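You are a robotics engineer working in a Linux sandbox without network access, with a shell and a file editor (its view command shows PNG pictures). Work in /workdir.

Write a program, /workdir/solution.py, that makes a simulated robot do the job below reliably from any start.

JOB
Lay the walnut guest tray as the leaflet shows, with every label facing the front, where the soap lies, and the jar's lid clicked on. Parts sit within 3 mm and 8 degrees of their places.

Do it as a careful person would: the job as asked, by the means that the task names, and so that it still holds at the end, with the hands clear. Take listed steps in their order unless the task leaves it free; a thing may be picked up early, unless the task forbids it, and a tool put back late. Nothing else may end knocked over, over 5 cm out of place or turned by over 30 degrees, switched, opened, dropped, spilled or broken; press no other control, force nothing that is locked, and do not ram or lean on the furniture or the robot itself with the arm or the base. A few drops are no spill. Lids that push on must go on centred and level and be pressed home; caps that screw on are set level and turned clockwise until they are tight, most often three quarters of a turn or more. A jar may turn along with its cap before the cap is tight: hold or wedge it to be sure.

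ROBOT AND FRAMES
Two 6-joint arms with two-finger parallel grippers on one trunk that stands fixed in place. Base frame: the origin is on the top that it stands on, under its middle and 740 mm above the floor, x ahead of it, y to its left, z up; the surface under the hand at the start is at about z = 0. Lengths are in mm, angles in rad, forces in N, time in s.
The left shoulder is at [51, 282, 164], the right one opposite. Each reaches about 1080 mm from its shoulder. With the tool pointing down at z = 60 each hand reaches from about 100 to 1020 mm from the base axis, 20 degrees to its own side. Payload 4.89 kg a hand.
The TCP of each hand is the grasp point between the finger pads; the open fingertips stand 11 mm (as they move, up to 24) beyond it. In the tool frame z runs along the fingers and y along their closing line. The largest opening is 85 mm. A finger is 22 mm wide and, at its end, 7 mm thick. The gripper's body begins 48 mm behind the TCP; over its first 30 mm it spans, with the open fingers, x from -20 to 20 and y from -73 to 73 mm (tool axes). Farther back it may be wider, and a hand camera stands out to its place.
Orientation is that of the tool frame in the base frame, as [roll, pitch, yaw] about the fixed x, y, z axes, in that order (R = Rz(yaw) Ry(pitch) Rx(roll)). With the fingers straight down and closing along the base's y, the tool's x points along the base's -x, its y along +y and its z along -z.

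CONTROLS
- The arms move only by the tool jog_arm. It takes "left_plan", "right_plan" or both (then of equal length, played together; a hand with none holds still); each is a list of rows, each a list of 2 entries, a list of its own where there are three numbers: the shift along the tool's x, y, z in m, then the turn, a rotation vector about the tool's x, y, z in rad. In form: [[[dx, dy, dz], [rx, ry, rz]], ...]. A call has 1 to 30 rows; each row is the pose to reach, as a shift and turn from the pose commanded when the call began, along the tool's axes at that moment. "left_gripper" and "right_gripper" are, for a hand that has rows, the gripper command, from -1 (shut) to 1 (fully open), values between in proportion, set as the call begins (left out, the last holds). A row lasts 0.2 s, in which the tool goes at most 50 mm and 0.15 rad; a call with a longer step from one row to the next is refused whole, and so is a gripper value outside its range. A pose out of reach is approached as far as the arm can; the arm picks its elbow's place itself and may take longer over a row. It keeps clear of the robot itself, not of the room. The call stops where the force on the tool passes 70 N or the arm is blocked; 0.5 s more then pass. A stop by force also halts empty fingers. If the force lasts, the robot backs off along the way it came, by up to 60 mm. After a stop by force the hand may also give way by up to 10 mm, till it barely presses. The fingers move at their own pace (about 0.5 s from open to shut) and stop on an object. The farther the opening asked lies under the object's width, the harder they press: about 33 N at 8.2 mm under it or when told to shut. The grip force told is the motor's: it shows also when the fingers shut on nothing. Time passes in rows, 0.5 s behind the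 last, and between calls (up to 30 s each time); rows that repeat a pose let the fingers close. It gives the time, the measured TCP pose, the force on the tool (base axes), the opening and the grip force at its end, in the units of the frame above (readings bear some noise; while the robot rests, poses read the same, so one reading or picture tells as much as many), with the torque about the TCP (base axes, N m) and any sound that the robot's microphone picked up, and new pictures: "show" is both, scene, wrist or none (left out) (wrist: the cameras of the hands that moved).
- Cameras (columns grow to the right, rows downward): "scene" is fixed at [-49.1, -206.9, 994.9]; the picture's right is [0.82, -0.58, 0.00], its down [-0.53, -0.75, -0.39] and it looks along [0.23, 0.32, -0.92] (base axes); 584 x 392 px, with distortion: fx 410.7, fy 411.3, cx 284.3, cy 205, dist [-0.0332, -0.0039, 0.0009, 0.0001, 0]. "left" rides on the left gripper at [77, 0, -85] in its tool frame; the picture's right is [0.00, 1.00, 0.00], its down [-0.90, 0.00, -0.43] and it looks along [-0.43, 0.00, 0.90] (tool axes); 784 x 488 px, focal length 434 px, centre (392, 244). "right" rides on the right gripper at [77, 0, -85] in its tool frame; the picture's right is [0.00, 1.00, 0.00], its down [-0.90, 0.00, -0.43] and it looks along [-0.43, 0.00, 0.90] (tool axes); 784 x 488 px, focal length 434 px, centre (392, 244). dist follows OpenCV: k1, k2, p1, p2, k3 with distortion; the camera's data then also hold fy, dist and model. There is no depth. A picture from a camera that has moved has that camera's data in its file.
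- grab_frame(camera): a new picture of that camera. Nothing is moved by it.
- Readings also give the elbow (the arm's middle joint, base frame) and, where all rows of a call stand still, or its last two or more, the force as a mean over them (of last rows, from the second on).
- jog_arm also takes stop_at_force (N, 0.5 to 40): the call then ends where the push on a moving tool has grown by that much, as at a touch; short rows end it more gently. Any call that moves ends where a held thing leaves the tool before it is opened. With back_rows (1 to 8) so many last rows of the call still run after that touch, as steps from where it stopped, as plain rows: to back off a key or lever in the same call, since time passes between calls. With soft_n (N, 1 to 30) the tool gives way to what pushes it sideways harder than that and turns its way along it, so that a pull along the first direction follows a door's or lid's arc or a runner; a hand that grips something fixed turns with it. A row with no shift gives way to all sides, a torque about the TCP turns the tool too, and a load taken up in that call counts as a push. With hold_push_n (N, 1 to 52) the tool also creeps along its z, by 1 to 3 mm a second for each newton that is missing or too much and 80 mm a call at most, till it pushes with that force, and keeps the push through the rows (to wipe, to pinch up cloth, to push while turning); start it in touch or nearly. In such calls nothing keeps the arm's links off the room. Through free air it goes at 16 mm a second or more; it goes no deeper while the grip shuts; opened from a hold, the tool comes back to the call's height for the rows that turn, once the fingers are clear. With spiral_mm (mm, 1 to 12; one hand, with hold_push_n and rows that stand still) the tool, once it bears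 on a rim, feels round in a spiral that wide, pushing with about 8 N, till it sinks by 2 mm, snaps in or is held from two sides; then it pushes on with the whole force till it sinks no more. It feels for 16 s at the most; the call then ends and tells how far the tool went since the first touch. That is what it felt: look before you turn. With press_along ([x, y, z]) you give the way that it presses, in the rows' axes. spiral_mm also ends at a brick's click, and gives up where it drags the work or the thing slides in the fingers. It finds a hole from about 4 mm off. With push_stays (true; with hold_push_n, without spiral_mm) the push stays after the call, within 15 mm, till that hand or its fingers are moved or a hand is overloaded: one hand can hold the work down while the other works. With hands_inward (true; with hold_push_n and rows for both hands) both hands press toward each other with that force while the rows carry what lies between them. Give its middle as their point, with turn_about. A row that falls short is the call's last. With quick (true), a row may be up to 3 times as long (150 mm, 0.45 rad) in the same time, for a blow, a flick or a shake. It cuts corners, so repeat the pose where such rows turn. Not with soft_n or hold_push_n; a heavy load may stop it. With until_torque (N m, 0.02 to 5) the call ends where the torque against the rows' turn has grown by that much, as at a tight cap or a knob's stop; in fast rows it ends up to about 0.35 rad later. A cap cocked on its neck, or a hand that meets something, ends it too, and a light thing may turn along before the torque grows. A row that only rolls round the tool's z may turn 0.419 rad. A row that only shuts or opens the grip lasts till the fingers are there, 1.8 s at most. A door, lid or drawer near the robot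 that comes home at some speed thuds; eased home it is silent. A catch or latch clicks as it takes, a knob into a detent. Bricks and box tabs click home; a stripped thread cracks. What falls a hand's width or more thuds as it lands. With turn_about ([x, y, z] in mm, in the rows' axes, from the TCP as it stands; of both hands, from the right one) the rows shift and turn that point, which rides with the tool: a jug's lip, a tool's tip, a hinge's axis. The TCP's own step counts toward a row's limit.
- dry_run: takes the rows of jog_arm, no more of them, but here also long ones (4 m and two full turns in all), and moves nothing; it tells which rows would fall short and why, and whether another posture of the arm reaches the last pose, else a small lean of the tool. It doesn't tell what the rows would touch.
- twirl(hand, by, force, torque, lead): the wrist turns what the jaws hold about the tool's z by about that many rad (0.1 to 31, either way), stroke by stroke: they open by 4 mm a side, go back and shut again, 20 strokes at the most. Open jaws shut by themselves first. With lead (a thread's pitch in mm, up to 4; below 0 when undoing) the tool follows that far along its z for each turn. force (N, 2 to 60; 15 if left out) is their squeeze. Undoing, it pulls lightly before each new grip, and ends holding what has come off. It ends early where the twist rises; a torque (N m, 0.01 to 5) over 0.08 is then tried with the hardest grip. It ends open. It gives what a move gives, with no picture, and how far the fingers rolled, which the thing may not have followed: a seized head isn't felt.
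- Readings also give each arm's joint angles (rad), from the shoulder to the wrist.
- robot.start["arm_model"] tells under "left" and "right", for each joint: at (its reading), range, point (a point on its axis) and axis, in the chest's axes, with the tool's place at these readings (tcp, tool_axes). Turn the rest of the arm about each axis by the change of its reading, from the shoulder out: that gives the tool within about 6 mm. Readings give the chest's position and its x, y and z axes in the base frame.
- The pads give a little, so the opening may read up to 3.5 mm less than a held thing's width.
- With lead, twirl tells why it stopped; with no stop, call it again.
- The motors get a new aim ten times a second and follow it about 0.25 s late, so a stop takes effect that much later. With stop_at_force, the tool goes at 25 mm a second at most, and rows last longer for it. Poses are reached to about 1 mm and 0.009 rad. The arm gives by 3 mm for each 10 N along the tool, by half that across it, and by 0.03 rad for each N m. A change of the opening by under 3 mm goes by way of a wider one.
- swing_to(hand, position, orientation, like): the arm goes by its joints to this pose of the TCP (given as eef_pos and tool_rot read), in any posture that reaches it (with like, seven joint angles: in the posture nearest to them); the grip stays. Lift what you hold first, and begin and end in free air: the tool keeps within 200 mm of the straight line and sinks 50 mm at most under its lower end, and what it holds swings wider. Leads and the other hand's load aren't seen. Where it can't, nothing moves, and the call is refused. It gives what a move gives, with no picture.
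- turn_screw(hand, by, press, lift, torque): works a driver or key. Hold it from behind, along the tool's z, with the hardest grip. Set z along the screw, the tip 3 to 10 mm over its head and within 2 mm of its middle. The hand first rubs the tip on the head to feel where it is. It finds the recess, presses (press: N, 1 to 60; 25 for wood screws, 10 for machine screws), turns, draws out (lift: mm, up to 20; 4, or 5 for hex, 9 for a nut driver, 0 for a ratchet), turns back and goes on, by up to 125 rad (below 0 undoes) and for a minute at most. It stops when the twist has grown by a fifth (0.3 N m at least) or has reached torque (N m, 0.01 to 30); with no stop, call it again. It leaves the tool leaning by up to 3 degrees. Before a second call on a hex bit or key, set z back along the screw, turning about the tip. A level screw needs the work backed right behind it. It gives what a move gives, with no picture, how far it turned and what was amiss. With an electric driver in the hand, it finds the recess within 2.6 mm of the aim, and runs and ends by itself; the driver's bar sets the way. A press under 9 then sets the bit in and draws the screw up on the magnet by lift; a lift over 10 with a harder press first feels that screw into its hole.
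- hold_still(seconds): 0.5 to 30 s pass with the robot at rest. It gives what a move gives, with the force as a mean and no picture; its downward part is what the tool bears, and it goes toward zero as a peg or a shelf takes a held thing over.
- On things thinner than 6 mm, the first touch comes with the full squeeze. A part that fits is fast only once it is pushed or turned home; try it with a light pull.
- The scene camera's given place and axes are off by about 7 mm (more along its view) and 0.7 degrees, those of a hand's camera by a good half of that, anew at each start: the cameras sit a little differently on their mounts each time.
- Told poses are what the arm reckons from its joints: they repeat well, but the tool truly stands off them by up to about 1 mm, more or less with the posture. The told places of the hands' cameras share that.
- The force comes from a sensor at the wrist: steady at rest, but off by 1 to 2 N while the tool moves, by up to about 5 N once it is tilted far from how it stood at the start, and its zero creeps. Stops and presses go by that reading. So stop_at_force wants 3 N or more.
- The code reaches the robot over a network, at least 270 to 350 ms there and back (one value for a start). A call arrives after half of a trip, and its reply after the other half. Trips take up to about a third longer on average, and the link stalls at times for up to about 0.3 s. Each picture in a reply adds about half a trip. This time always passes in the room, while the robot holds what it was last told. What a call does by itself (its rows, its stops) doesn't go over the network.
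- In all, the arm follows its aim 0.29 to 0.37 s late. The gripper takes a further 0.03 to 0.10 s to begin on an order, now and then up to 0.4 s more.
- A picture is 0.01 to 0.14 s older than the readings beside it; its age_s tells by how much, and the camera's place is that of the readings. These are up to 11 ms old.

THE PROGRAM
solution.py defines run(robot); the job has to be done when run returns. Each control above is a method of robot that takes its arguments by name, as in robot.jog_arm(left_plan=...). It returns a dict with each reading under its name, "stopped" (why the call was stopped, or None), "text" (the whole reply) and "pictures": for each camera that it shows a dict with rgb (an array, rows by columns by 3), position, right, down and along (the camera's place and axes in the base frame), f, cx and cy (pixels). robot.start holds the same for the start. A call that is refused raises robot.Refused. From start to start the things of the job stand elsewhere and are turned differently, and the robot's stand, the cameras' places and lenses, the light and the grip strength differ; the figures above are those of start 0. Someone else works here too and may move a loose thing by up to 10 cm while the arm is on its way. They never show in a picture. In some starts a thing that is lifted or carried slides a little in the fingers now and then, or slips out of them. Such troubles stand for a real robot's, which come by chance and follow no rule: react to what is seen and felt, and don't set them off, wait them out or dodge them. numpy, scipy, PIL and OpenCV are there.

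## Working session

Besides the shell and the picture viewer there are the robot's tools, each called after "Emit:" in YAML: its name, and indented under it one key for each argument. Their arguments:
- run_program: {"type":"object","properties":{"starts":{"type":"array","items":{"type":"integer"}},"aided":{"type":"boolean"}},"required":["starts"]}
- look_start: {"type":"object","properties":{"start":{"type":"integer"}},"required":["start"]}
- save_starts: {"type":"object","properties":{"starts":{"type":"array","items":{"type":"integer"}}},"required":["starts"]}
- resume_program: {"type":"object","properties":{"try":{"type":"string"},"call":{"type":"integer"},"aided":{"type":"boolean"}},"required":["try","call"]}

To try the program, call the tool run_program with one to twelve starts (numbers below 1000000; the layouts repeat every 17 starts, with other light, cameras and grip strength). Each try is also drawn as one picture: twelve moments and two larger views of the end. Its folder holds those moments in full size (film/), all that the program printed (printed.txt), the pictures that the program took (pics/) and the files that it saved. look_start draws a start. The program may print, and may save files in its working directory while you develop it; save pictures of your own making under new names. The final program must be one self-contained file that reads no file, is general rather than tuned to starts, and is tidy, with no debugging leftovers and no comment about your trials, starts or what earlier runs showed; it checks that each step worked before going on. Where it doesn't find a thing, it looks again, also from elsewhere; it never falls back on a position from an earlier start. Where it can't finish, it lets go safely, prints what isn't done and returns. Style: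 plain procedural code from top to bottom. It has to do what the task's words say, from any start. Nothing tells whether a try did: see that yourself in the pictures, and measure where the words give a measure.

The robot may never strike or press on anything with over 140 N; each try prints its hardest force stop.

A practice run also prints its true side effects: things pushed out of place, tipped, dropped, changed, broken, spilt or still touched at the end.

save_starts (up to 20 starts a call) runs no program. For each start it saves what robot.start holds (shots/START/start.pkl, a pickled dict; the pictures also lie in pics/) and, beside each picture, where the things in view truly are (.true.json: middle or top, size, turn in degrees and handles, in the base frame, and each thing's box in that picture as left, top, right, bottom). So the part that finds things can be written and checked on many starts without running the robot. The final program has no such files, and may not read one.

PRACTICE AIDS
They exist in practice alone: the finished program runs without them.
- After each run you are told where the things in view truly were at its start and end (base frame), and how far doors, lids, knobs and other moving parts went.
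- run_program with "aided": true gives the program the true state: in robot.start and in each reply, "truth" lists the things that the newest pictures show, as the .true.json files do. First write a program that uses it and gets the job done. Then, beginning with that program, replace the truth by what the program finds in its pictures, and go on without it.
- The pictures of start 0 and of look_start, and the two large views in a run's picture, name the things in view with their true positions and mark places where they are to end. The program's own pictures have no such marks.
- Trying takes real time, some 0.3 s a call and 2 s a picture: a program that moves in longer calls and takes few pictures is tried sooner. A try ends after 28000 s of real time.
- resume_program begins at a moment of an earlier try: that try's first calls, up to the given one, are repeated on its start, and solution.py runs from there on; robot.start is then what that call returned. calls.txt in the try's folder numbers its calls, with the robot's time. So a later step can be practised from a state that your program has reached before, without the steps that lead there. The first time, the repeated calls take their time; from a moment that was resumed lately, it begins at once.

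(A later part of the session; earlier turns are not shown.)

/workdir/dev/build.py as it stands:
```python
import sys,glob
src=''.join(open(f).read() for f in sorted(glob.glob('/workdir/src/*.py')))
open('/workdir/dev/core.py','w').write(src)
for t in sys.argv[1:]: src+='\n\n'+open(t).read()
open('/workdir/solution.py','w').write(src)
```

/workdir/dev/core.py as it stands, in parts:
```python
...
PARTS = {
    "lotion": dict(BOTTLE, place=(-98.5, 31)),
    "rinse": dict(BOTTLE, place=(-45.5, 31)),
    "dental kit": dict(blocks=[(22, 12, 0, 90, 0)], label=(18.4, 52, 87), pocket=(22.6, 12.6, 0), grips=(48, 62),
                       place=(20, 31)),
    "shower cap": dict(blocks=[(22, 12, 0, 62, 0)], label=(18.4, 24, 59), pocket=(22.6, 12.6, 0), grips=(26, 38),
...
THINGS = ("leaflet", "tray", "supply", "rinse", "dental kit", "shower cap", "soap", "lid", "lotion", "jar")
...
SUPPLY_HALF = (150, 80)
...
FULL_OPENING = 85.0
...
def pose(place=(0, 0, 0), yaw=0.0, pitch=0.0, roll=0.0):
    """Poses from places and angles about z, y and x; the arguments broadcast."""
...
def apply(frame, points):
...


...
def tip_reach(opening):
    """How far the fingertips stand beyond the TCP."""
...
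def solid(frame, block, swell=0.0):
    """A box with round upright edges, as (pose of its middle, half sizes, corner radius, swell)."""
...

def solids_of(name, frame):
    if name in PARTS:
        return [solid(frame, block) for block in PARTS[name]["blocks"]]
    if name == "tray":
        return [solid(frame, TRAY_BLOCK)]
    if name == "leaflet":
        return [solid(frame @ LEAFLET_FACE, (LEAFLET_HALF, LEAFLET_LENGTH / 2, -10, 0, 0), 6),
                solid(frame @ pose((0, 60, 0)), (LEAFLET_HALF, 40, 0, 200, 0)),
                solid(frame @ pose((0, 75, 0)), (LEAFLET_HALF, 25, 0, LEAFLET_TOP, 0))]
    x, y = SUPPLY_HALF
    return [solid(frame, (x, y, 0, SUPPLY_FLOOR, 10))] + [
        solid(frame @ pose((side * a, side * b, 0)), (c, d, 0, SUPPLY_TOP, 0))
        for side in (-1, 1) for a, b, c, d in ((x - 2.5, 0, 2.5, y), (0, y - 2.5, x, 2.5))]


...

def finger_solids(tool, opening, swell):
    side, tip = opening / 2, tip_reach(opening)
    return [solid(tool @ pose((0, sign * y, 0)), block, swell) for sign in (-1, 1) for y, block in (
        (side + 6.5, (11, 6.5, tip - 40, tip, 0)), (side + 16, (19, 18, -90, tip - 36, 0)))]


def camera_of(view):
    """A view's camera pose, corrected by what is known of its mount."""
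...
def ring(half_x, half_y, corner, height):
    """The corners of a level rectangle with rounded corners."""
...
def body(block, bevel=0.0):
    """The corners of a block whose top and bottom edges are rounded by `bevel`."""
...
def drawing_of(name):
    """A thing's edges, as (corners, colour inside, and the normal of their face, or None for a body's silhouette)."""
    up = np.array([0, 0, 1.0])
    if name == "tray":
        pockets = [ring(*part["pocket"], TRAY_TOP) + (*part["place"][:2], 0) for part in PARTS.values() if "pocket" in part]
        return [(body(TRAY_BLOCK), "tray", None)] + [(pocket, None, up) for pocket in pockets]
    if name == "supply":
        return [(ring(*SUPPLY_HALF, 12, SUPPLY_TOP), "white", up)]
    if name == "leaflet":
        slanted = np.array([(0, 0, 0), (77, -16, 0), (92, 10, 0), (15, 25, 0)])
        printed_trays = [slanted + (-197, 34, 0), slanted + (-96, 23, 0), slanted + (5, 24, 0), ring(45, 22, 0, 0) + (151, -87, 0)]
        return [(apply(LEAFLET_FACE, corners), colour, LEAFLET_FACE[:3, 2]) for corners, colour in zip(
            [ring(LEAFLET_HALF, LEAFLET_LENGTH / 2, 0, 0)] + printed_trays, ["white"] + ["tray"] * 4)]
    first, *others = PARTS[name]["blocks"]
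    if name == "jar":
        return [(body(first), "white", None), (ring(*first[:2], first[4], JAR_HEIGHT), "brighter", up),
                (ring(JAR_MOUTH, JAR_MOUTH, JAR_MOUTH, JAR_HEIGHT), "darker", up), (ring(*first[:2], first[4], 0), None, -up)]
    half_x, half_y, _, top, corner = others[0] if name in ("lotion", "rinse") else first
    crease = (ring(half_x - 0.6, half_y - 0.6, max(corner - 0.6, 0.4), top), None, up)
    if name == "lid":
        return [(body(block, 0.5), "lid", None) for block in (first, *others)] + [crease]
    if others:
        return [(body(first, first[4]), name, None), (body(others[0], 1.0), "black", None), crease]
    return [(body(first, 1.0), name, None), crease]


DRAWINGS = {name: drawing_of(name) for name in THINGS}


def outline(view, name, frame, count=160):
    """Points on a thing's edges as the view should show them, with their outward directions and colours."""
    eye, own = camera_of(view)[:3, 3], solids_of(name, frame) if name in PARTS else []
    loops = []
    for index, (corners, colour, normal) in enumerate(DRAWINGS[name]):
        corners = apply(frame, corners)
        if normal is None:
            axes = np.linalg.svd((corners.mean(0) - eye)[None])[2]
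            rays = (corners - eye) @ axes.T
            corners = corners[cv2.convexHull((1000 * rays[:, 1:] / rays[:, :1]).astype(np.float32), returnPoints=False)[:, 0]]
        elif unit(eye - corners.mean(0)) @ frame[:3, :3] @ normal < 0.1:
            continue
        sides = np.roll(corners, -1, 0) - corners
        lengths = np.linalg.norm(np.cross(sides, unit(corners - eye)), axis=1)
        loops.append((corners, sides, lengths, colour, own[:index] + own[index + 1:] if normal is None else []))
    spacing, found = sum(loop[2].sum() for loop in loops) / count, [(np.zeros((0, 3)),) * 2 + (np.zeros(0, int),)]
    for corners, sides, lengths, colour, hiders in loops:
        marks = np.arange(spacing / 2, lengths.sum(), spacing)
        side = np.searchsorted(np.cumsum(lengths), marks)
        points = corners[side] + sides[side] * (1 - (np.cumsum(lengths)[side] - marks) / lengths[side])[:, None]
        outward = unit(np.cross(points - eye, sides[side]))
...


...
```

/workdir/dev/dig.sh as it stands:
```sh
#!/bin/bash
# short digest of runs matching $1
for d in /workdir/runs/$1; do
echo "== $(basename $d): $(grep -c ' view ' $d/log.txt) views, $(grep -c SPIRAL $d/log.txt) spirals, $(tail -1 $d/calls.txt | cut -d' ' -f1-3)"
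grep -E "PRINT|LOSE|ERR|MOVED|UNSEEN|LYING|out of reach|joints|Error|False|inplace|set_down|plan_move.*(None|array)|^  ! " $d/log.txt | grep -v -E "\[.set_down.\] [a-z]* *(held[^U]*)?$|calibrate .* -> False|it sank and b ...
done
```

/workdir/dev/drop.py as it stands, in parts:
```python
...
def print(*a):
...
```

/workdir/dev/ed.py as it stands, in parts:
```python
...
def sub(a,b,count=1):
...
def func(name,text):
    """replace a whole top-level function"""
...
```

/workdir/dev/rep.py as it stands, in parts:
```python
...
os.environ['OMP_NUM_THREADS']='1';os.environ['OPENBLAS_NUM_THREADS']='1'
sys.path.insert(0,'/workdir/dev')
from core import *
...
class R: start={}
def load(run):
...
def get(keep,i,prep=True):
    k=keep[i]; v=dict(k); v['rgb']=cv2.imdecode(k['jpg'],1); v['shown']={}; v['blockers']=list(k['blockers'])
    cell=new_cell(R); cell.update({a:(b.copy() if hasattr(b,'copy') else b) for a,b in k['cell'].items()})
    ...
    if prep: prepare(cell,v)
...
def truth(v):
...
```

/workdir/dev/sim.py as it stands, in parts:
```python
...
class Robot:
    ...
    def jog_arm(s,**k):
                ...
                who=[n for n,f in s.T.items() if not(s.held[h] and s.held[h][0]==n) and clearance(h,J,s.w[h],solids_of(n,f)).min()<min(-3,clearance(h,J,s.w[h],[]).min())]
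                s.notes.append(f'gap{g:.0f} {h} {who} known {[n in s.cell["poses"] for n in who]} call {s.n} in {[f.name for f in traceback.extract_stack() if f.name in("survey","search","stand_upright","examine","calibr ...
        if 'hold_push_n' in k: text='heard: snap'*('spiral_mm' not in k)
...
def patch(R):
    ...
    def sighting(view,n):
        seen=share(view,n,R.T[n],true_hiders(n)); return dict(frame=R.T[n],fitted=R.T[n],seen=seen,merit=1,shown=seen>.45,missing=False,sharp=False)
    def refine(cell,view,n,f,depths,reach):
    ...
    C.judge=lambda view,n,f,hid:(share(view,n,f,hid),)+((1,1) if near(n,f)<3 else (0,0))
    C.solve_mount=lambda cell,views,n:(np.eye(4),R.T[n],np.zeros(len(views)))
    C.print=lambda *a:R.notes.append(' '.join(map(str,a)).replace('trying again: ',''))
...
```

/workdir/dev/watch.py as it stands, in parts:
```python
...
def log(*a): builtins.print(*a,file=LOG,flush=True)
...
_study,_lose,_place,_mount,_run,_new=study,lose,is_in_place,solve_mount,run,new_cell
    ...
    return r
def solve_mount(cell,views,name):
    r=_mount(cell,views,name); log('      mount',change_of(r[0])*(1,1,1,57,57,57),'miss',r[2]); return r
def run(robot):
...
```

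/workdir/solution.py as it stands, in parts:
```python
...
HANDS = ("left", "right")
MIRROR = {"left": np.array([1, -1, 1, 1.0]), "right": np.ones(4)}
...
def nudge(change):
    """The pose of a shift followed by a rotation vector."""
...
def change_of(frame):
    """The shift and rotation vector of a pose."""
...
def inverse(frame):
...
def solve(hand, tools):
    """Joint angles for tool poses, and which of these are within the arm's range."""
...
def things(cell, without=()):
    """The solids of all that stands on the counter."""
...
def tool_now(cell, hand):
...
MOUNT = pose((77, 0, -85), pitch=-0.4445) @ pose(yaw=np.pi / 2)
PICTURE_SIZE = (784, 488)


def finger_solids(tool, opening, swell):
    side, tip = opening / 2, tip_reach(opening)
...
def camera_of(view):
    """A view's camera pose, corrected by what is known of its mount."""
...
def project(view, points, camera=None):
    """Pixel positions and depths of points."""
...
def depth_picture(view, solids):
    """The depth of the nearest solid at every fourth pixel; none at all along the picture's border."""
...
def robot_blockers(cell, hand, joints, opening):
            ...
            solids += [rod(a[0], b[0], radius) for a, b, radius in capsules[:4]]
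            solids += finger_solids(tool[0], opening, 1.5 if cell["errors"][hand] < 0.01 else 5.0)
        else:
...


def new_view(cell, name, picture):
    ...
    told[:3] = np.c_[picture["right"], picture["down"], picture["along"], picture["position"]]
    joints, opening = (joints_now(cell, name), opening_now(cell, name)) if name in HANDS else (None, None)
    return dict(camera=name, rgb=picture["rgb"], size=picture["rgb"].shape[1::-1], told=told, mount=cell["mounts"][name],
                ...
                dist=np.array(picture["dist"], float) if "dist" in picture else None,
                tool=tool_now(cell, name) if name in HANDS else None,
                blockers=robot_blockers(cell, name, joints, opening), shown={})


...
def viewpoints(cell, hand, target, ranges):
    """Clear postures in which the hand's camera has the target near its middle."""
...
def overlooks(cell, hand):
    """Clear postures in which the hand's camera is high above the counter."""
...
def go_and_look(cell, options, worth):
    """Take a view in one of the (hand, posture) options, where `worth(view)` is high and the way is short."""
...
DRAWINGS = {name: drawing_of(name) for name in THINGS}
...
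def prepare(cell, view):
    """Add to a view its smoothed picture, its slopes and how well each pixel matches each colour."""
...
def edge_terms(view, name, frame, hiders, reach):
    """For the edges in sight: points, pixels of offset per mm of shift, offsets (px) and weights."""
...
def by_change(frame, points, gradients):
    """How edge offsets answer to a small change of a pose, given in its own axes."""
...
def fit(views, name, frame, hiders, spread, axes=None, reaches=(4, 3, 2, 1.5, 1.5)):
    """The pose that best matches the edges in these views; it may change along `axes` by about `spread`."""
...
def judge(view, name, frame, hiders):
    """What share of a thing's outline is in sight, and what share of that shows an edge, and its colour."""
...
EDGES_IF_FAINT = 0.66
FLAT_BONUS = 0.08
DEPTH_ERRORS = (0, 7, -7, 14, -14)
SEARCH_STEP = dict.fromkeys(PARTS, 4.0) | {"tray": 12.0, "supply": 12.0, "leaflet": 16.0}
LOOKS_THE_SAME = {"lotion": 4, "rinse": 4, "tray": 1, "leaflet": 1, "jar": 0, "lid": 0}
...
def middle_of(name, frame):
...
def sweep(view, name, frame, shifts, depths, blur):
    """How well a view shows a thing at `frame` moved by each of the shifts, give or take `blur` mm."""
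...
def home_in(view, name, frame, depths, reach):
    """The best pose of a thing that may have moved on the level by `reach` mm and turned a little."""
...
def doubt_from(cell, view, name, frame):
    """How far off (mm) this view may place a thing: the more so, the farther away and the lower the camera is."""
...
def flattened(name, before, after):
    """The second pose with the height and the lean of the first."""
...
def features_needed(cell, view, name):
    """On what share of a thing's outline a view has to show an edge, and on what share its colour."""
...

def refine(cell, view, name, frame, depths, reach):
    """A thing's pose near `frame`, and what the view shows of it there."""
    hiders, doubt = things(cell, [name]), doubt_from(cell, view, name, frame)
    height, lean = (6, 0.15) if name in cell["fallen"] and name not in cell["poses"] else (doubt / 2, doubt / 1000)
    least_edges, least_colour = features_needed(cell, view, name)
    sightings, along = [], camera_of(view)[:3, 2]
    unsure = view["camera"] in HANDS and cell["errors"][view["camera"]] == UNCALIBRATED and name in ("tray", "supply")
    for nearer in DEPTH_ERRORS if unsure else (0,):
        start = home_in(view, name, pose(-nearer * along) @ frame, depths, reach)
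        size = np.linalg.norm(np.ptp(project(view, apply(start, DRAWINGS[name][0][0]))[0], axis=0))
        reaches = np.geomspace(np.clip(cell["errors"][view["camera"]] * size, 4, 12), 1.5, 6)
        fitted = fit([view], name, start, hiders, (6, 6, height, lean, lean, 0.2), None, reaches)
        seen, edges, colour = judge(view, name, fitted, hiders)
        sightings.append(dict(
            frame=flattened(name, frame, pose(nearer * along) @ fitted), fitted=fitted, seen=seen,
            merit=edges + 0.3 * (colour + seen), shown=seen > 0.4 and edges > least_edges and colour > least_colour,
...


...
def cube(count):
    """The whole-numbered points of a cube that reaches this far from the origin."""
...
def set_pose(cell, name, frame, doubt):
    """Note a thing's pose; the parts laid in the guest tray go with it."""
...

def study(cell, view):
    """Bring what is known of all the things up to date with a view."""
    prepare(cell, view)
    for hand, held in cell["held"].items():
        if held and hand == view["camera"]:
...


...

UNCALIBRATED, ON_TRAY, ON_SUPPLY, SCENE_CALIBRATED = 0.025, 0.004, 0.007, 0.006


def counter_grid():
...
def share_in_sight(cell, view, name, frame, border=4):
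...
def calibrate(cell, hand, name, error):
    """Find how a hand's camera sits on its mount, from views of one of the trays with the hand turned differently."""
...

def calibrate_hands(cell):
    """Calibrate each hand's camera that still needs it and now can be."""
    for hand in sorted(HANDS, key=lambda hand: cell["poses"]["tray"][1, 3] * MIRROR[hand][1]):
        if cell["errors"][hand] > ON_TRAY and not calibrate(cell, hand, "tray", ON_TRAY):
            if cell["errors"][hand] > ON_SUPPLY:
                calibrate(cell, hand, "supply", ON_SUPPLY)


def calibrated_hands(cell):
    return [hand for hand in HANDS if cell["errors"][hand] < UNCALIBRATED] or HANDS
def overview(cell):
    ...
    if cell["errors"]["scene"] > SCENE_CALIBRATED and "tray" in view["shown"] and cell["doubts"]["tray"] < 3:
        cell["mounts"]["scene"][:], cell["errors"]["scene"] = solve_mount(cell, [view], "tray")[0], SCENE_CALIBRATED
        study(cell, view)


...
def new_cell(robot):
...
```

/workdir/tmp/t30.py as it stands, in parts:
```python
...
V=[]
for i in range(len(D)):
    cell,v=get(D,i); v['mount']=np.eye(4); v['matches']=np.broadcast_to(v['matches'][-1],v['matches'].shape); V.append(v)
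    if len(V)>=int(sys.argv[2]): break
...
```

View /workdir/tmp/a.png

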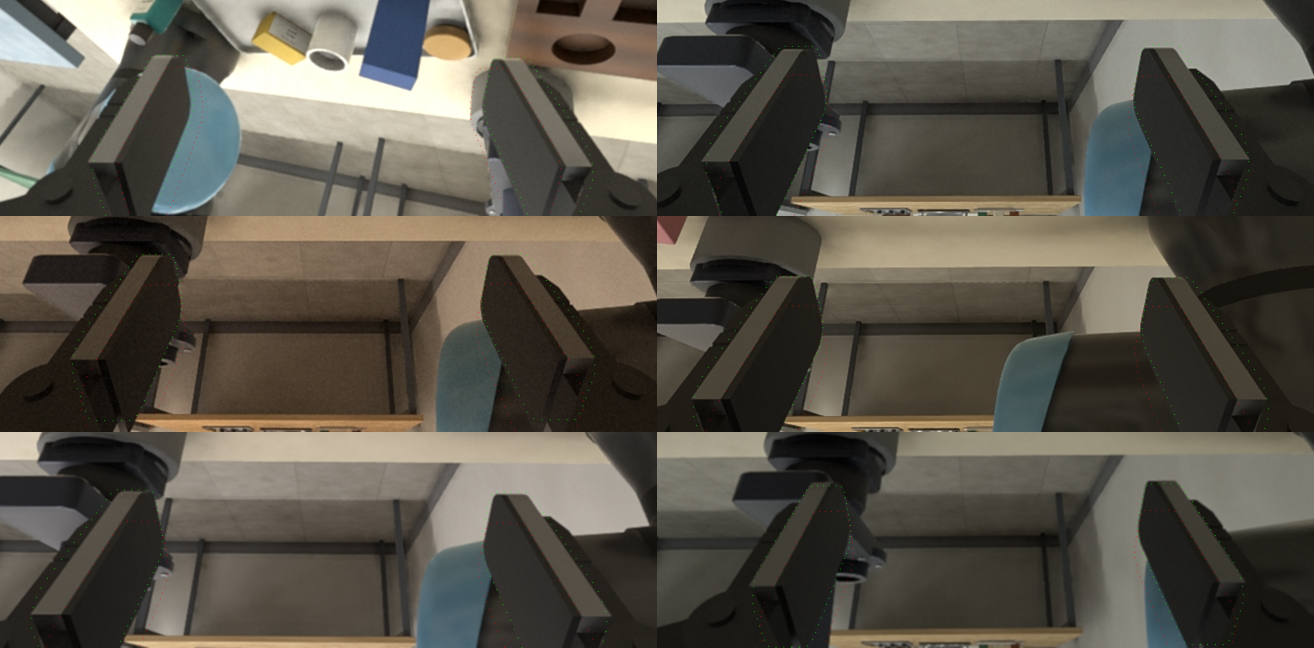

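```bash
cd /workdir && python - <<'EOF'
import sys; sys.path.insert(0,'dev')
from ed import *
sub('''def finger_solids(tool, opening, swell):
    side, tip = opening / 2, tip_reach(opening)
    return [solid(tool @ pose((0, sign * y, 0)), block, swell) for sign in (-1, 1) for y, block in (
        (side + 6.5, (11, 6.5, tip - 40, tip, 0)), (side + 16, (19, 18, -90, tip - 36, 0)))]


''','')
sub('''def solids_of(name, frame):
    if name in PARTS:
''','''def finger_solids(tool, opening, swell=0.0):
    """The two pads, their backs and the links that carry them."""
    side, tip = opening / 2, tip_reach(opening)
    return [solid(tool @ pose((0, sign * (side + out), 0)), block, swell) for out, block in (
        (3.8, (11, 3.8, tip - 40, tip, 0)), (10.5, (13.5, 3.5, tip - 40, tip - 9, 0)), (16, (19, 18, -90, tip - 36, 0)))
        for sign in (-1, 1)]


def solids_of(name, frame):
    if name == "fingers":
        return finger_solids(frame, FULL_OPENING)
    if name in PARTS:
''')
sub('''    if name == "supply":
        return [(ring(*SUPPLY_HALF''','''    if name == "fingers":
        pad = body((11, 25, -3.75, 3.75, 6.1))
        return [(apply(pose((0, side * 46.35, -14), roll=np.pi / 2), pad), "darker", None) for side in (-1, 1)]
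    if name == "supply":
        return [(ring(*SUPPLY_HALF''')
sub('for name in THINGS}\n\n\ndef outline','for name in (*THINGS, "fingers")}\n\n\ndef outline')
sub('solids_of(name, frame) if name in PARTS else []\n    loops','solids_of(name, frame)\n    loops')
EOF
python dev/build.py; python - <<'EOF'
s=open('/workdir/tmp/t30.py').read()
s=s.replace("tip-19","tip-25").replace("(hx,19,","(hx,25,")
s=s.replace("imgs=[]\n","imgs=[]\nfor t in (.7,.8,.9): g=J[:,1]>t; print(t,g.mean(),np.median(e[g],0),e[g].max(0),d[g].mean(0),d[g].std(0))\n")
open('/workdir/tmp/t30.py','w').write(s)
EOF
timeout 550 python tmp/t30.py "[([11,42.6,50.1,11,6.1],.008)]" 120
```

```text
[11, 42.6, 50.1, 11, 6.1] 0.008 mean [ 0.01  0.09  0.32 -0.35 -0.13  0.32] std [0.83 0.82 2.24 3.91 2.59 2.57]
   err med [1.14 1.39 1.93] max [14.63 15.05 15.8 ] uncal [5.08 5.2  5.77] [12.96 13.23 13.84] judge [0.42 0.68 0.93]
      68 029_start164 [14.63 15.05 15.8 ] [1.   0.43 0.  ]
      116 036_start188 [13.39 13.64 14.03] [1.   0.53 0.  ]
      35 027_start139 [9.38 9.61 9.99] [1.   0.63 0.  ]
0.7 0.9416666666666667 [1.1  1.34 1.91] [5.71 6.32 7.32] [ 0.09  0.19  0.75 -0.39 -0.1   0.39] [0.61 0.7  0.8  3.9  2.47 2.15]
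0.8 0.8666666666666667 [1.06 1.32 1.89] [4.35 5.02 6.22] [ 0.04  0.26  0.8  -0.25 -0.07  0.26] [0.59 0.64 0.63 3.77 2.48 2.07]
0.9 0.7083333333333334 [1.11 1.39 1.9 ] [4.35 5.02 6.22] [ 0.04  0.22  0.85 -0.64 -0.1   0.32] [0.62 0.64 0.65 3.79 2.53 2.19]
[ 2.73  0.63 -1.2 ] [ -0.31  -2.12 -14.93]
[-0.95  2.63  4.75] [-4.67  1.06 -7.81]
[-0.83 -2.31 -6.13] [  1.66  -4.36 -14.73]
[-1.82 -1.75 -4.63] [ -4.29  -1.66 -10.88]
[-2.07 -3.55 -2.61] [ 0.03 -4.33 -7.39]
[ 2.53 -4.11  5.51] [ 0.29 -6.05  1.21]
```

```bash
cd /workdir && sed -i 's/for k in np.argsort(-e\[:,0\])\[:3\]: print(.*/for k in np.argsort(-e[:,0]*(J[:,1]>.85))[:7]: print("     ",k,V[k]["run"],V[k]["camera"],e[k],J[k,1],d[k])/' tmp/t30.py && timeout 580 python tmp/t30.py "[([11,42.9,50.1,11,6.1],.008),([11,42.9,50.1,11,6.1],.02)]" 164 | head -24
```

```text
(no output)
```

```bash
cd /workdir && free -m | head -2; nproc; ps aux --sort=-%cpu | head -4 | cut -c1-150; sed -i 's/for i in range(len(D)):/for i in range(0,len(D),2):/' tmp/t30.py; (time timeout 300 python -u tmp/t30.py "[([11,42.9,50.1,11,6.1],.008)]" 82 > tmp/o0.txt 2>&1 &) ; time timeout 300 python -u tmp/t30.py "[([11,42.9,50.1,11,6.1],.02)]" 82 > tmp/o1.txt 2>&1; head -12 tmp/o0.txt;  head -12 tmp/o1.txt
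```

```text
               total        used        free      shared  buff/cache   available
Mem:            3984         229        3851          13          54        3755
2
USER       PID %CPU %MEM    VSZ   RSS TTY      STAT START   TIME COMMAND
root        51  0.7  0.0      0     0 ?        S    Dec23   8:25 [kswapd0]
root         1  0.3  0.3  66312 14112 ?        S<Ll Dec23   3:58 /process_api --firecracker-init --addr 0.0.0.0:2024 --max-ws-buffer-size 32768 --blocbash: 11577 Killed                     timeout 300 python -u tmp/t30.py "[([11,42.9,50.1,11,6.1],.02)]" 82 > tmp/o1.txt 2>&1

real	0m6.242s
user	0m4.711s
sys	0m1.196s
```

```bash
cd /workdir && sleep 30; head -12 tmp/o0.txt; sed -i "s/v\['matches'\]=np.broadcast_to(v\['matches'\]\[-1\],v\['matches'\].shape)/v['matches']=Z/; s/^V=\[\]/V=[]; Z=np.zeros((13,488,784),np.float32)/; s/for i in range(0,len(D),2):/for i in range(len(D)):/" tmp/t30.py; time timeout 300 python -u tmp/t30.py "[([11,42.9,50.1,11,6.1],.02)]" 164 > tmp/o1.txt 2>&1;  head -12 tmp/o1.txt
```

```text
[11, 42.9, 50.1, 11, 6.1] 0.008 mean [-0.05 -0.08 -0.56 -0.23 -0.14  0.24] std [0.77 0.84 2.24 3.85 2.69 2.2 ]
   err med [0.82 1.15 1.82] max [14.79 15.14 15.77] uncal [5.55 5.68 6.05] [14.8  15.42 16.51] judge [0.45 0.73 0.93]
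      25 027_start148 right [3.41 4.28 5.65] 0.9402984976768494 [-0.14  0.94  2.66 -7.9   0.68 -1.2 ]
      1 026_start119 right [1.8  1.93 3.38] 0.970588207244873 [ 1.5  -2.18  0.55 -4.15 -8.12  7.8 ]
      43 036_start156 right [1.48 2.79 4.63] 0.8735593557357788 [ 0.78 -0.06 -0.13 -9.07 -1.25 -0.56]
      37 029_start167 right [1.44 1.4  2.02] 0.9848484992980957 [-1.54  1.02 -0.5   4.93  1.74  4.52]
      76 037_start309 left [1.37 1.41 1.48] 0.9027777910232544 [ 0.45  0.04 -1.28 -0.32  0.03 -2.69]
      35 029_start165 left [1.28 1.42 1.69] 0.8916344046592712 [-0.23  0.24 -1.16 -1.84  0.91  0.93]
      18 027_start139 right [1.24 2.26 3.72] 0.8939393758773804 [ 0.02  0.12 -0.69  6.87  2.28 -1.72]
0.7 0.9634146341463414 [0.81 1.13 1.77] [3.41 4.28 5.65] [-0.01 -0.01 -0.15 -0.3  -0.    0.36] [0.55 0.76 0.54 3.83 2.57 2.11]
0.8 0.8658536585365854 [0.8  1.12 1.73] [3.41 4.28 5.65] [-0.    0.05 -0.14 -0.32 -0.18  0.31] [0.56 0.69 0.55 3.69 2.55 2.14]
0.9 0.6707317073170732 [0.77 1.08 1.68] [3.41 4.28 5.65] [ 0.    0.07 -0.15 -0.41 -0.13  0.26] [0.6  0.7  0.56 3.51 2.58 2.17]
[11, 42.9, 50.1, 11, 6.1] 0.02 mean [ 0.05 -0.35 -0.4  -2.38 -0.22  0.25] std [0.76 0.7  1.91 3.49 2.65 2.71]
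   err med [0.86 1.19 1.82] max [14.17 15.05 16.76] uncal [5.55 5.68 6.05] [14.8  15.42 16.51] judge [0.49 0.73 0.94]
      51 027_start148 right [3.55 4.31 5.58] 0.970588207244873 [ 1.53  0.34  2.67 -7.65  1.7  -1.03]
      50 027_start148 right [3.54 4.65 6.4 ] 0.9402984976768494 [-0.21  0.76  2.74 -9.76  1.3  -1.32]
      2 026_start119 right [1.71 1.75 3.47] 0.970588207244873 [ 1.44 -2.44  0.65 -6.73 -7.89  7.1 ]
      3 026_start119 right [1.68 2.72 5.1 ] 0.9384615421295166 [ 1.58 -1.23  1.51 -8.71 -8.98  7.53]
      131 037_start303 left [1.56 2.05 2.84] 0.857452392578125 [-0.27  0.18 -1.22 -0.21 -4.34  0.98]
      74 029_start167 right [1.48 1.23 1.06] 0.9696969985961914 [-1.66  0.55 -0.3   0.31  2.18  3.17]
      86 036_start156 right [1.41 2.43 4.07] 0.8575460910797119 [ 1.24  0.04 -0.06 -7.59 -3.74  2.61]
0.7 0.9512195121951219 [0.85 1.15 1.76] [6.57 7.25 8.38] [ 0.09 -0.29 -0.08 -2.53 -0.14  0.4 ] [0.63 0.64 0.74 3.35 2.31 2.4 ]
0.8 0.8719512195121951 [0.84 1.14 1.69] [3.55 4.65 6.4 ] [ 0.07 -0.24 -0.03 -2.79 -0.15  0.19] [0.63 0.59 0.59 3.13 2.25 2.23]
0.9 0.7195121951219512 [0.84 1.17 1.76] [3.55 4.65 6.4 ] [ 0.05 -0.29  0.01 -3.16 -0.06  0.21] [0.63 0.61 0.59 3.06 2.24 2.3 ]
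real	0m17.297s
user	0m16.178s
sys	0m1.096s
```

```bash
cd /workdir && python - <<'EOF'
import sys; sys.path.insert(0,'dev')
from ed import *
sub('''        pad = body((11, 25, -3.75, 3.75, 6.1))
        return [(apply(pose((0, side * 46.35, -14)''','''        pad = body((11, 25, -3.6, 3.6, 6.1))
        return [(apply(pose((0, side * 46.5, -14)''')
sub('DEPTH_ERRORS = (0, 7, -7, 14, -14)\n','')
func('refine','''def refine(cell, view, name, frame, depths, reach):
    """A thing's pose near `frame`, and what the view shows of it there."""
    hiders, doubt = things(cell, [name]), doubt_from(cell, view, name, frame)
    height, lean = (6, 0.15) if name in cell["fallen"] and name not in cell["poses"] else (doubt / 2, doubt / 1000)
    least_edges, least_colour = features_needed(cell, view, name)
    start = home_in(view, name, frame, depths, reach)
    size = np.linalg.norm(np.ptp(project(view, apply(start, DRAWINGS[name][0][0]))[0], axis=0))
    reaches = np.geomspace(np.clip(cell["errors"][view["camera"]] * size, 4, 12), 1.5, 6)
    fitted = fit([view], name, start, hiders, (6, 6, height, lean, lean, 0.2), None, reaches)
    seen, edges, colour = judge(view, name, fitted, hiders)
    return dict(frame=flattened(name, frame, fitted), fitted=fitted, seen=seen, merit=edges + 0.3 * (colour + seen),
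                shown=seen > 0.4 and edges > least_edges and colour > least_colour,
                tracked=seen > 0.6 and edges > (EDGES_IF_FAINT if name in PARTS and colour > 0.6 else 0.9),
                missing=edges < least_edges - 0.25 or (edges < 0.9 and colour < least_colour / 3))
''')
sub('''def study(cell, view):
    """Bring what is known of all the things up to date with a view."""
    prepare(cell, view)
''','''def calibrate_on_fingers(cell, view):
    """Find how a hand's camera sits on its mount from where its open fingers show, if they stand out clearly."""
    bare, camera, frame = view | {"blockers": []}, camera_of(view), view["tool"]
    for count, step in ((9, 2.0), (2, 0.7)):
        shifts = cube(count) * step * (0.6, 0.6, 1) @ camera[:3, :3].T
        frame = pose(shifts[sweep(bare, "fingers", frame, shifts, depth_picture(bare, []), step / 2).argmax()]) @ frame
    frame = fit([bare], "fingers", frame, [], (5, 5, 10, 0.008, 0.008, 0.008), camera)
    if judge(bare, "fingers", frame, [])[1] > 0.82:
        view["mount"][:] = inverse(view["told"]) @ view["tool"] @ inverse(frame) @ camera
        cell["errors"][view["camera"]] = ON_FINGERS


def study(cell, view):
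    """Bring what is known of all the things up to date with a view."""
    prepare(cell, view)
    if view["open"] and cell["errors"][view["camera"]] == UNCALIBRATED:
        calibrate_on_fingers(cell, view)
''')
sub('''tool=tool_now(cell, name) if name in HANDS else None,
''','''tool=tool_now(cell, name) if name in HANDS else None, open=opening > FULL_OPENING - 0.5,
''')
sub('if name in HANDS else (None, None)','if name in HANDS else (None, 0.0)')
sub('''UNCALIBRATED, ON_TRAY, ON_SUPPLY, SCENE_CALIBRATED = 0.025, 0.004, 0.007, 0.006

''','')
sub('''PICTURE_SIZE = (784, 488)
''','''PICTURE_SIZE = (784, 488)
# A camera's error for each mm of range, by what it has been calibrated on.
UNCALIBRATED, ON_FINGERS, ON_TRAY, SCENE_CALIBRATED = 0.025, 0.008, 0.004, 0.006
''')
sub('1.5 if cell["errors"][hand] < 0.01 else 5.0','1.5 if cell["errors"][hand] < UNCALIBRATED else 5.0')
func('solve_mount','''def solve_mount(cell, views):
    """The mount of a camera and the pose of the guest tray with which all its views of that tray agree."""
    known, doubt, hiders = cell["poses"]["tray"], cell["doubts"]["tray"], things(cell, ["tray"])
    shift = 200 * cell["errors"][views[0]["camera"]]
    spread = np.array([doubt, doubt, 0.5, 0.001, 0.001, doubt / 100, shift, shift, shift, 0.012, 0.012, 0.012])
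    change, prior = np.zeros(12), np.diag(4 / spread ** 2)
    seen = [fit([view], "tray", view["shown"]["tray"]["fitted"], hiders, (10, 10, 10, 0.03, 0.03, 0.1)) for view in views]
    terms = [edge_terms(view, "tray", frame, hiders, 1.5) for view, frame in zip(views, seen)]
    for _ in range(4):
        normal, right, misses = prior.copy(), -prior @ change, []
        for view, fitted, (points, gradients, _, weights) in zip(views, seen, terms):
            frame, camera = known @ nudge(change[:6]), camera_of(view) @ nudge(change[6:])
            apart = apply(camera @ inverse(camera_of(view)), points) - apply(frame @ inverse(fitted), points)
            offsets = (apart * gradients).sum(1)
            rows = np.c_[by_change(frame, points, gradients), -by_change(camera, points, gradients)]
            normal += rows.T * weights @ rows / 8
            right += rows.T * weights @ offsets / 8
            misses.append(np.sqrt(np.average(offsets ** 2, weights=weights + 1e-9)))
        change += np.linalg.solve(normal, right)
    return views[0]["mount"] @ nudge(change[6:]), known @ nudge(change[:6]), np.array(misses)
''')
func('calibrate','''def calibrate(cell, hand):
    """Find exactly how a hand's camera sits on its mount, from views of the guest tray with the hand turned differently."""
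    views, headings = [], []

    def worth(view):
        tray, eye = cell["poses"]["tray"], camera_of(view)
        share = share_in_sight(cell, view, "tray", tray)
        novelty = min([np.linalg.norm(eye[:3, 0] - heading) for heading in headings] + [1.5])
        return (share > 0.55) * (2 + 2 * share + novelty - np.linalg.norm(eye[:3, 3] - tray[:3, 3]) / 300)

    for _ in range(10):
        options = viewpoints(cell, hand, middle_of("tray", cell["poses"]["tray"]), (200, 250, 310, 400))
        view = go_and_look(cell, options, worth)
        if view is None:
            return
        headings.append(camera_of(view)[:3, 0])
        if "tray" in view["shown"]:
            views.append(view)
        if len(views) >= 4:
            mount, frame, misses = solve_mount(cell, views)
            if misses.max() < 1.5:
                cell["mounts"][hand][:], cell["errors"][hand] = mount, ON_TRAY
                set_pose(cell, "tray", flattened("tray", cell["poses"]["tray"], frame), 1.2)
                for view in views:
                    study(cell, view)
                return
            del views[misses.argmax()]
    cell["given up"].add(hand)
''')
func('calibrate_hands','''def calibrate_hands(cell):
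    """Calibrate each hand's camera that still needs it and now can be."""
    for hand in sorted(HANDS, key=lambda hand: cell["poses"]["tray"][1, 3] * MIRROR[hand][1]):
        for _ in range(3):
            if cell["errors"][hand] == UNCALIBRATED and hand not in cell["given up"]:
                go_and_look(cell, overlooks(cell, hand), lambda view: 1 + cell["random"].random())
        if cell["errors"][hand] > ON_TRAY and hand not in cell["given up"]:
            calibrate(cell, hand)
''')
sub('solve_mount(cell, [view], "tray")[0]','solve_mount(cell, [view])[0]')
s=open('dev/watch.py').read()
s=s.replace("def solve_mount(cell,views,name):\n    r=_mount(cell,views,name)","_fing=calibrate_on_fingers\ndef calibrate_on_fingers(cell,view):\n    _fing(cell,view); log('      fingers',view['camera'],change_of(view['mount'])*(1,1,1,57,57,57))\ndef solve_mount(cell,views):\n    r=_mount(cell,views)")
open('dev/watch.py','w').write(s)
s=open('dev/rep.py').read()
s=s.replace("v['shown']={};","v['shown']={}; v.setdefault('open',k['camera']!='scene'); v['mount']=k['mount'].copy();")
open('dev/rep.py','w').write(s)
s=open('dev/sim.py').read()
s=s.replace("lambda cell,views,n:(np.eye(4),R.T[n],np.zeros(len(views)))","lambda cell,views:(np.eye(4),R.T['tray'],np.zeros(len(views)))\n    C.calibrate_on_fingers=lambda cell,view:cell['errors'].update({view['camera']:ON_FINGERS})").replace("sharp=False","tracked=False")
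open('dev/sim.py','w').write(s)
EOF
python dev/build.py; sed -n '/looking about/,+6p' solution.py; grep -n "given up" solution.py
cat > tmp/t31.py <<'EOF'
"""Replay the survey's views of logged runs through the present code."""
import sys; sys.path.insert(0,'/workdir/dev')
from rep import *
for run in sys.argv[1:]:
    keep=load(run); cell=new_cell(R); cal={h:[] for h in HANDS}; out=[]
    for i,k in enumerate(keep):
        if 'survey' not in k['stack'] or (i>3 and k['camera']=='scene'): break
        _,v=get(keep,i,False); h=v['camera']; v['mount']=cell['mounts'][h]; before=set(cell['poses']); e0=cell['errors'][h]
        study(cell,v); T=truth(v)
        bad=[f"{n[:2]}{np.linalg.norm(cell['poses'][n][:2,3]-T[n][:2,3]):.0f}/{cell['doubts'][n]:.0f}" for n in v['shown'] if T.get(n) is not None and np.linalg.norm(cell['poses'][n][:2,3]-T[n][:2,3])>1.5+cell['doubts'][n]]
        out.append(f"{i}{h[0]}{len(v['shown'])}"+('F' if cell['errors'][h]<e0 else '')+''.join(' -'+n for n in before-set(cell['poses']))+''.join(' !'+b for b in bad))
        if 'calibrate' in k['stack'] and 'tray' in v['shown'] and cell['errors'][h]>ON_TRAY:
            cal[h].append(v)
            if len(cal[h])==4:
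                m,f,miss=solve_mount(cell,cal[h]); old=[k['mount'] for k in keep if k['camera']==h][-1]
                out.append(f"\n   {h} fing {change_of(v['mount'])[:3].round(1)} new {change_of(m)[:3].round(1)} old {change_of(old)[:3].round(1)} miss {miss.max():.2f}\n  "); cell['mounts'][h][:]=m; cell['errors'][h]=ON_TRAY; set_pose(cell,'tray',flattened('tray',cell['poses']['tray'],f),1.2)
    print(run,' '.join(out),'missing',[n for n in THINGS if n not in cell['poses']],flush=True)
EOF
(timeout 500 python tmp/t31.py 037_start307 027_start148 029_start156 037_start301 037_start305 > tmp/o0.txt 2>&1 &); timeout 500 python tmp/t31.py 026_start119 036_start188 037_start303 037_start310 037_start311 027_start141 > tmp/o1.txt 2>&1; sleep 20; cat tmp/o0.txt tmp/o1.txt
```

```text
# ---------------------------------------------------------------------------------- looking about


def counter_grid():
    x, y = np.mgrid[-130:480:25, -500:510:25].reshape(2, -1)
    points = np.c_[x, y, np.full(len(x), 25.0)]
    return points[distance(points, MAST + PEDESTALS["left"] + PEDESTALS["right"]) > 10]
1462:    cell["given up"].add(hand)
1469:            if cell["errors"][hand] == UNCALIBRATED and hand not in cell["given up"]:
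1471:        if cell["errors"][hand] > ON_TRAY and hand not in cell["given up"]:
1948:            lost = [part for part in PARTS if part not in cell["poses"] and part not in cell["given up"]]
1950:                cell["given up"].update(part for part in lost if part not in cell["poses"])
1991:            "fallen": set(), "examined": set(), "placed": set(), "gripped anew": set(), "given up": set()}
037_start307 0s9 1s8 2r8F 3l8 4l6F 5r1 6r1 7r2 8r1 
   right fing [-1.4 -1.   4.3] new [-1.5 -1.1  4.3] old [-1.5 -1.   4.3] miss 0.33
   9l4 10l4 11l5 12l4 
   left fing [-1.5  2.1  8.2] new [-1.6  1.5  8. ] old [-0.1  1.  -0.5] miss 0.33
   missing []
027_start148 0s10 1s10 2r8F 3r6 4l2F 5l1 6l2 7l3 
   left fing [-2.1  4.7  1.7] new [-1.5  4.5  2.4] old [-1.2  4.4  2.4] miss 0.25
   8r3 9r3 10r3 11r3 
   right fing [-2.2  0.7  6.2] new [-2.3  0.   5. ] old [-2.  -0.2  3.5] miss 0.25
   missing []
029_start156 0s9 1s9 2r8F 3r9 4r1 5r0 6r1 7r1 8r1 
   right fing [ 4.3  0.3 12.5] new [ 4.3  0.1 12.4] old [0. 0. 0.] miss 0.31
   9r1 10r1 11r6 12r4 13r6 14r5 15r5 16r4 17r6 18l4F 19l3 20l8 21l6 22l6 missing []
037_start301 0s10 1s10 2r7F 3l8F 4l2 5r5 6r5 !lo9/6 7r3 8r9 9l6 10l0 11r4 12l5 13l6 14l0 15r0 16r4 17r1 18l1 19l2 20l3 21l1 
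   left fing [3.7 1.3 5.3] new [3.4 2.3 5.1] old [3.  2.4 5. ] miss 0.28
   22r1 23r2 24r2 25r4 
   right fing [-2.7  0.8  1.3] new [-2.7 -0.   1.5] old [-2.5 -0.2  1.5] miss 0.45
   missing []
037_start305 0s8 1s9 2l9F 3r8F 4r1 5r2 6r1 7r2 
   right fing [-1.6 -1.1  9. ] new [-1.7 -0.9  8.4] old [-1.5 -0.8  8.4] miss 0.70
   8l5 9l4 10l5 11l4 12l4 13l4 14l4 15l4 16l4 17l4 missing []
026_start119 0s10 1s10 2l8 3l5F 4r1F 5r1 6r1 7r2 
   right fing [ 3.5 -1.8  5.5] new [2.6 0.  5.1] old [2.1 0.4 4.9] miss 0.82
   8l6 9l5 10l7 11l6 missing []
036_start188 0s9 1s8 2r8F 3l8 4l7F 5r1 6r1 7r2 8r1 
   right fing [5.3 1.7 4. ] new [5.2 1.4 4.3] old [5.  1.3 4.3] miss 0.33
   9l4 10l8 11l5 12l4 missing []
037_start303 0s7 1s7 2r7F 3r1 4l9F 5r1 6r1 7r1 8r3 
   right fing [-1.  -2.9  6.9] new [-0.9 -2.5  6.1] old [-0.7 -2.4  6. ] miss 0.53
   9l7 10l7 11l7 missing []
037_start310 0s8 1s7 2l8F 3l4 4r2F 5r2 6r2 7r1 
   right fing [-2.2  3.9  0.6] new [-2.4  3.1  0.6] old [-2.2  2.9  0.6] miss 0.36
   8l2 9l2 10l2 11l2 
   left fing [-1.9 -1.2 -2.4] new [-2.2 -0.6 -2.7] old [-2.2 -0.4 -2.8] miss 0.31
   missing []
037_start311 0s9 1s9 2r8F 3r1 4r6 5r3 6l7F 7r1 8r1 9r1 10r2 
   right fing [-1.2  1.5 12.2] new [-1.2  1.3 11.9] old [-1.   1.3 11.9] miss 0.46
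   11l1 12l1 13l2 14l2 
   left fing [ 4.   1.6 -6.3] new [ 4.4  1.6 -6.1] old [ 4.5  1.5 -6. ] miss 0.29
   missing []
027_start141 0s9 1s9 2r8F 3r6 4r8 5r1 6l2F 7r1 8r1 9r2 10r3 
   right fing [-2.9 -2.6 -2.5] new [-2.4 -3.4 -2.6] old [-2.1 -3.5 -2.6] miss 0.23
   11l3 12l1 13l2 14l1 
   left fing [  1.2   4.8 -12.1] new [  1.1   4.4 -11.7] old [  2.4   4.2 -12.5] miss 0.28
   15l1 16l1 17l2 18l7 19l7 20l5 !su5/2 21l6 22l4 23l8 missing []
```

```bash
cd /workdir && grep -B4 -A5 SPIRAL runs/037_start310/log.txt | cut -c1-170; for s in 300 302 303 304 305 306 308 309 311; do dev/dig.sh "037_start$s" 150 14; done
```

```text
 take ->  | call 188 clock 458.9 cpu 0
      view 40  l ['put_in_place'] sh held[-1.2 -0.9 -0.2]
      view 41  l ['put_in_place'] sh held[-1.   0.8  0.9]
  ! 201 499.5 ['the left tool went since the first touch: [-0.9, 2.9, 0.0]']
  SPIRAL 3
 put_in_place left ->  | call 203 clock 503.6 cpu 0
      view 42  l [] 
 confirm ->  | call 205 clock 504.9 cpu 0
 plan_move soap -> ('soap', 'left', 1.33, 'tilt', 0.3, '') | call 205 clock 504.9 cpu 0
      view 43  l ['examine'] susoja
--
 take ->  | call 226 clock 553.0 cpu 1
      view 47  l ['put_in_place'] sotr held[-0.9 -0.8 -0.1]
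      view 48  l ['put_in_place'] so held[ 1.1  0.4 -1.3]
  ! 240 597.0 ['the left tool went since the first touch: [-0.4, 2.8, 0.0]']
  SPIRAL 3
 put_in_place left ->  | call 242 clock 601.9 cpu 1
      view 49  l [] tr
 confirm ->  | call 244 clock 603.3 cpu 0
 plan_move jar -> ('jar', 'right', 0.8, 'tilt', 0.0, '') | call 244 clock 603.3 cpu 3
      view 50  r ['examine'] sulija
== 037_start300: 86 views, 1 spirals, 358 840.3 s
view 6  r ['calibrate'] trli MOVED tray[-2. 18.  0.]
view 7  r ['calibrate'] tr MOVED tray[ -5. -15.   0.]
view 8  r ['calibrate'] trri MOVED tray[14. 13.  0.]
view 12 again l ['calibrate'] trsurishsolija ERR shower cap 6/2
view 13  s ['overview'] letrsurideshsolilo MOVED lotion[23.  8.  0.]
view 13 again s ['overview'] letrsurideshsolilo MOVED lotion[-18. -13.   0.]
view 37  l ['calibrate'] tr MOVED lotion[-8.  1.  0.] ERR tray 7/3
view 38  l ['calibrate'] tr MOVED tray[13.  3. -0.] MOVED lotion[12.  3. -0.] MOVED rinse[12.  3. -0.] MOVED dental kit[13.  3. -0.] ERR tray 7/3
LOSE lid [211.6   71.85   4.  ]
== 037_start302: 77 views, 0 spirals, 347 809.6 s
plan_move soap -> ('soap', 'right', 2.25, 'tilt', 0.0, array([345., 200.,   0.])) | call 199 clock 460.8 cpu 2
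plan_move soap -> ('soap', 'right', 2.25, 'tilt', 0.0, array([345., 200.,   0.])) | call 207 clock 487.2 cpu 2
set_down right -> True | call 230 clock 540.4 cpu 0
== 037_start303: 87 views, 0 spirals, 370 880.3 s
LOSE soap [125.38 269.87   4.  ]
plan_move soap -> ('soap', 'left', 2.3, 'tilt', 0.3, array([315., 230.,   0.])) | call 228 clock 546.1 cpu 2
plan_move soap -> ('soap', 'right', 2.33, 'tilt', 0.3, array([315., 230.,   0.])) | call 234 clock 563.6 cpu 2
set_down right -> True | call 257 clock 616.3 cpu 1
== 037_start304: 80 views, 0 spirals, 342 806.5 s
view 13  l ['calibrate'] trli MOVED tray[13. -6. -0.] ERR tray 15/8
plan_move lotion -> ('lotion', 'left', 1.96, 'tilt', 0.0, array([315., -10.,   0.])) | call 66 clock 190.2 cpu 2
set_down left -> True | call 89 clock 239.2 cpu 0
== 037_start305: 96 views, 0 spirals, 441 1046.4 s
plan_move shower cap -> ('shower cap', 'right', 2.15, 'tilt', 0.3, array([-30., 215.,   0.])) | call 195 clock 436.8 cpu 1
plan_move shower cap -> ('shower cap', 'right', 2.15, 'tilt', 0.3, array([-30., 215.,   0.])) | call 204 clock 462.7 cpu 2
set_down right -> True | call 232 clock 536.0 cpu 4
plan_move soap -> ('soap', 'right', 2.35, 'tilt', 0.3, array([360., 200.,   0.])) | call 264 clock 604.5 cpu 2
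plan_move soap -> ('soap', 'right', 2.44, 'tilt', 0.3, array([-30., 215.,   0.])) | call 278 clock 652.5 cpu 2
set_down right -> True | call 303 clock 709.5 cpu 1
view 71  r ['take'] sulija MOVED jar[57. -5.  0.]
PRINT trying again: the jar has been moved
== 037_start306: 86 views, 0 spirals, 376 902.7 s
plan_move soap -> ('soap', 'right', 2.5, 'tilt', 0.3, array([300., -25.,   0.])) | call 214 clock 490.2 cpu 2
plan_move soap -> ('soap', 'right', 2.77, 'tilt', 0.3, array([-15., 230.,   0.])) | call 221 clock 513.0 cpu 2
set_down right -> True | call 251 clock 591.1 cpu 3
== 037_start308: 80 views, 0 spirals, 350 811.5 s
plan_move soap -> ('soap', 'right', 2.18, 'tilt', 0.0, array([390., 335.,   0.])) | call 205 clock 482.3 cpu 2
plan_move soap -> ('soap', 'right', 2.18, 'tilt', 0.0, array([390., 335.,   0.])) | call 213 clock 510.0 cpu 1
set_down right -> True | call 233 clock 548.6 cpu 0
== 037_start309: 98 views, 1 spirals, 425 1115.6 s
PRINT trying again: the lotion does not show clearly
PRINT trying again: the lotion does not show clearly
PRINT trying again: there is no clear way to the lotion
plan_move lotion -> None | call 97 clock 355.2 cpu 0
view 24  r ['examine'] desolo YAWERR lotion -92 -84.0
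plan_move lotion -> None | call 108 clock 392.2 cpu 0
set_down right -> True | call 131 clock 438.8 cpu 1
plan_move soap -> ('soap', 'right', 2.12, 'tilt', 0.0, array([345., 230.,   0.])) | call 286 clock 801.2 cpu 2
set_down right -> True | call 309 clock 853.4 cpu 0
== 037_start311: 106 views, 0 spirals, 453 1132.4 s
plan_move rinse -> ('rinse', 'left', 3.58, 'tilt', 0.8, array([300., -55.,   0.])) | call 115 clock 290.6 cpu 3
plan_move rinse -> ('rinse', 'left', 3.51, 'tilt', 0.8, array([300., -55.,   0.])) | call 123 clock 317.3 cpu 2
! 131 337.4 ["left hand out of reach, approached as far as the arm can: row 2 (row 2: the arm would meet the robot's body; short by 13.0 mm and 0.0 ra
joints (array([ 0.53, -0.3 ,  2.65,  1.79,  2.17,  2.4 ]), array([ 0.52, -0.3 ,  2.65,  1.79,  2.17,  2.4 ]))
! 132 338.5 ["left hand out of reach, approached as far as the arm can: row 1 (row 1: the arm would meet the robot's body; short by 6.0 mm and 0.0 rad
joints (array([ 0.53, -0.3 ,  2.65,  1.79,  2.17,  2.4 ]), array([ 0.53, -0.3 ,  2.65,  1.79,  2.17,  2.4 ]))
! 133 339.6 ["left hand out of reach, approached as far as the arm can: row 1 (row 1: the arm would meet the robot's body; short by 6.0 mm and 0.0 rad
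joints (array([ 0.53, -0.3 ,  2.65,  1.79,  2.17,  2.4 ]), array([ 0.53, -0.3 ,  2.65,  1.79,  2.17,  2.4 ]))
! 134 340.7 ["left hand out of reach, approached as far as the arm can: row 1 (row 1: the arm would meet the robot's body; short by 6.0 mm and 0.0 rad
joints (array([ 0.53, -0.3 ,  2.65,  1.79,  2.17,  2.4 ]), array([ 0.53, -0.3 ,  2.65,  1.79,  2.17,  2.4 ]))
! 135 341.9 ["left hand out of reach, approached as far as the arm can: row 1 (row 1: the arm would meet the robot's body; short by 6.0 mm and 0.0 rad
joints (array([ 0.53, -0.3 ,  2.65,  1.79,  2.17,  2.4 ]), array([ 0.53, -0.3 ,  2.65,  1.79,  2.17,  2.4 ]))
set_down left -> True | call 147 clock 369.8 cpu 1
! 305 683.6 ['heard: thud', 'stopped in row 5 (right hand): the held thing left the tool; the commanded pose is now the measured one']
```

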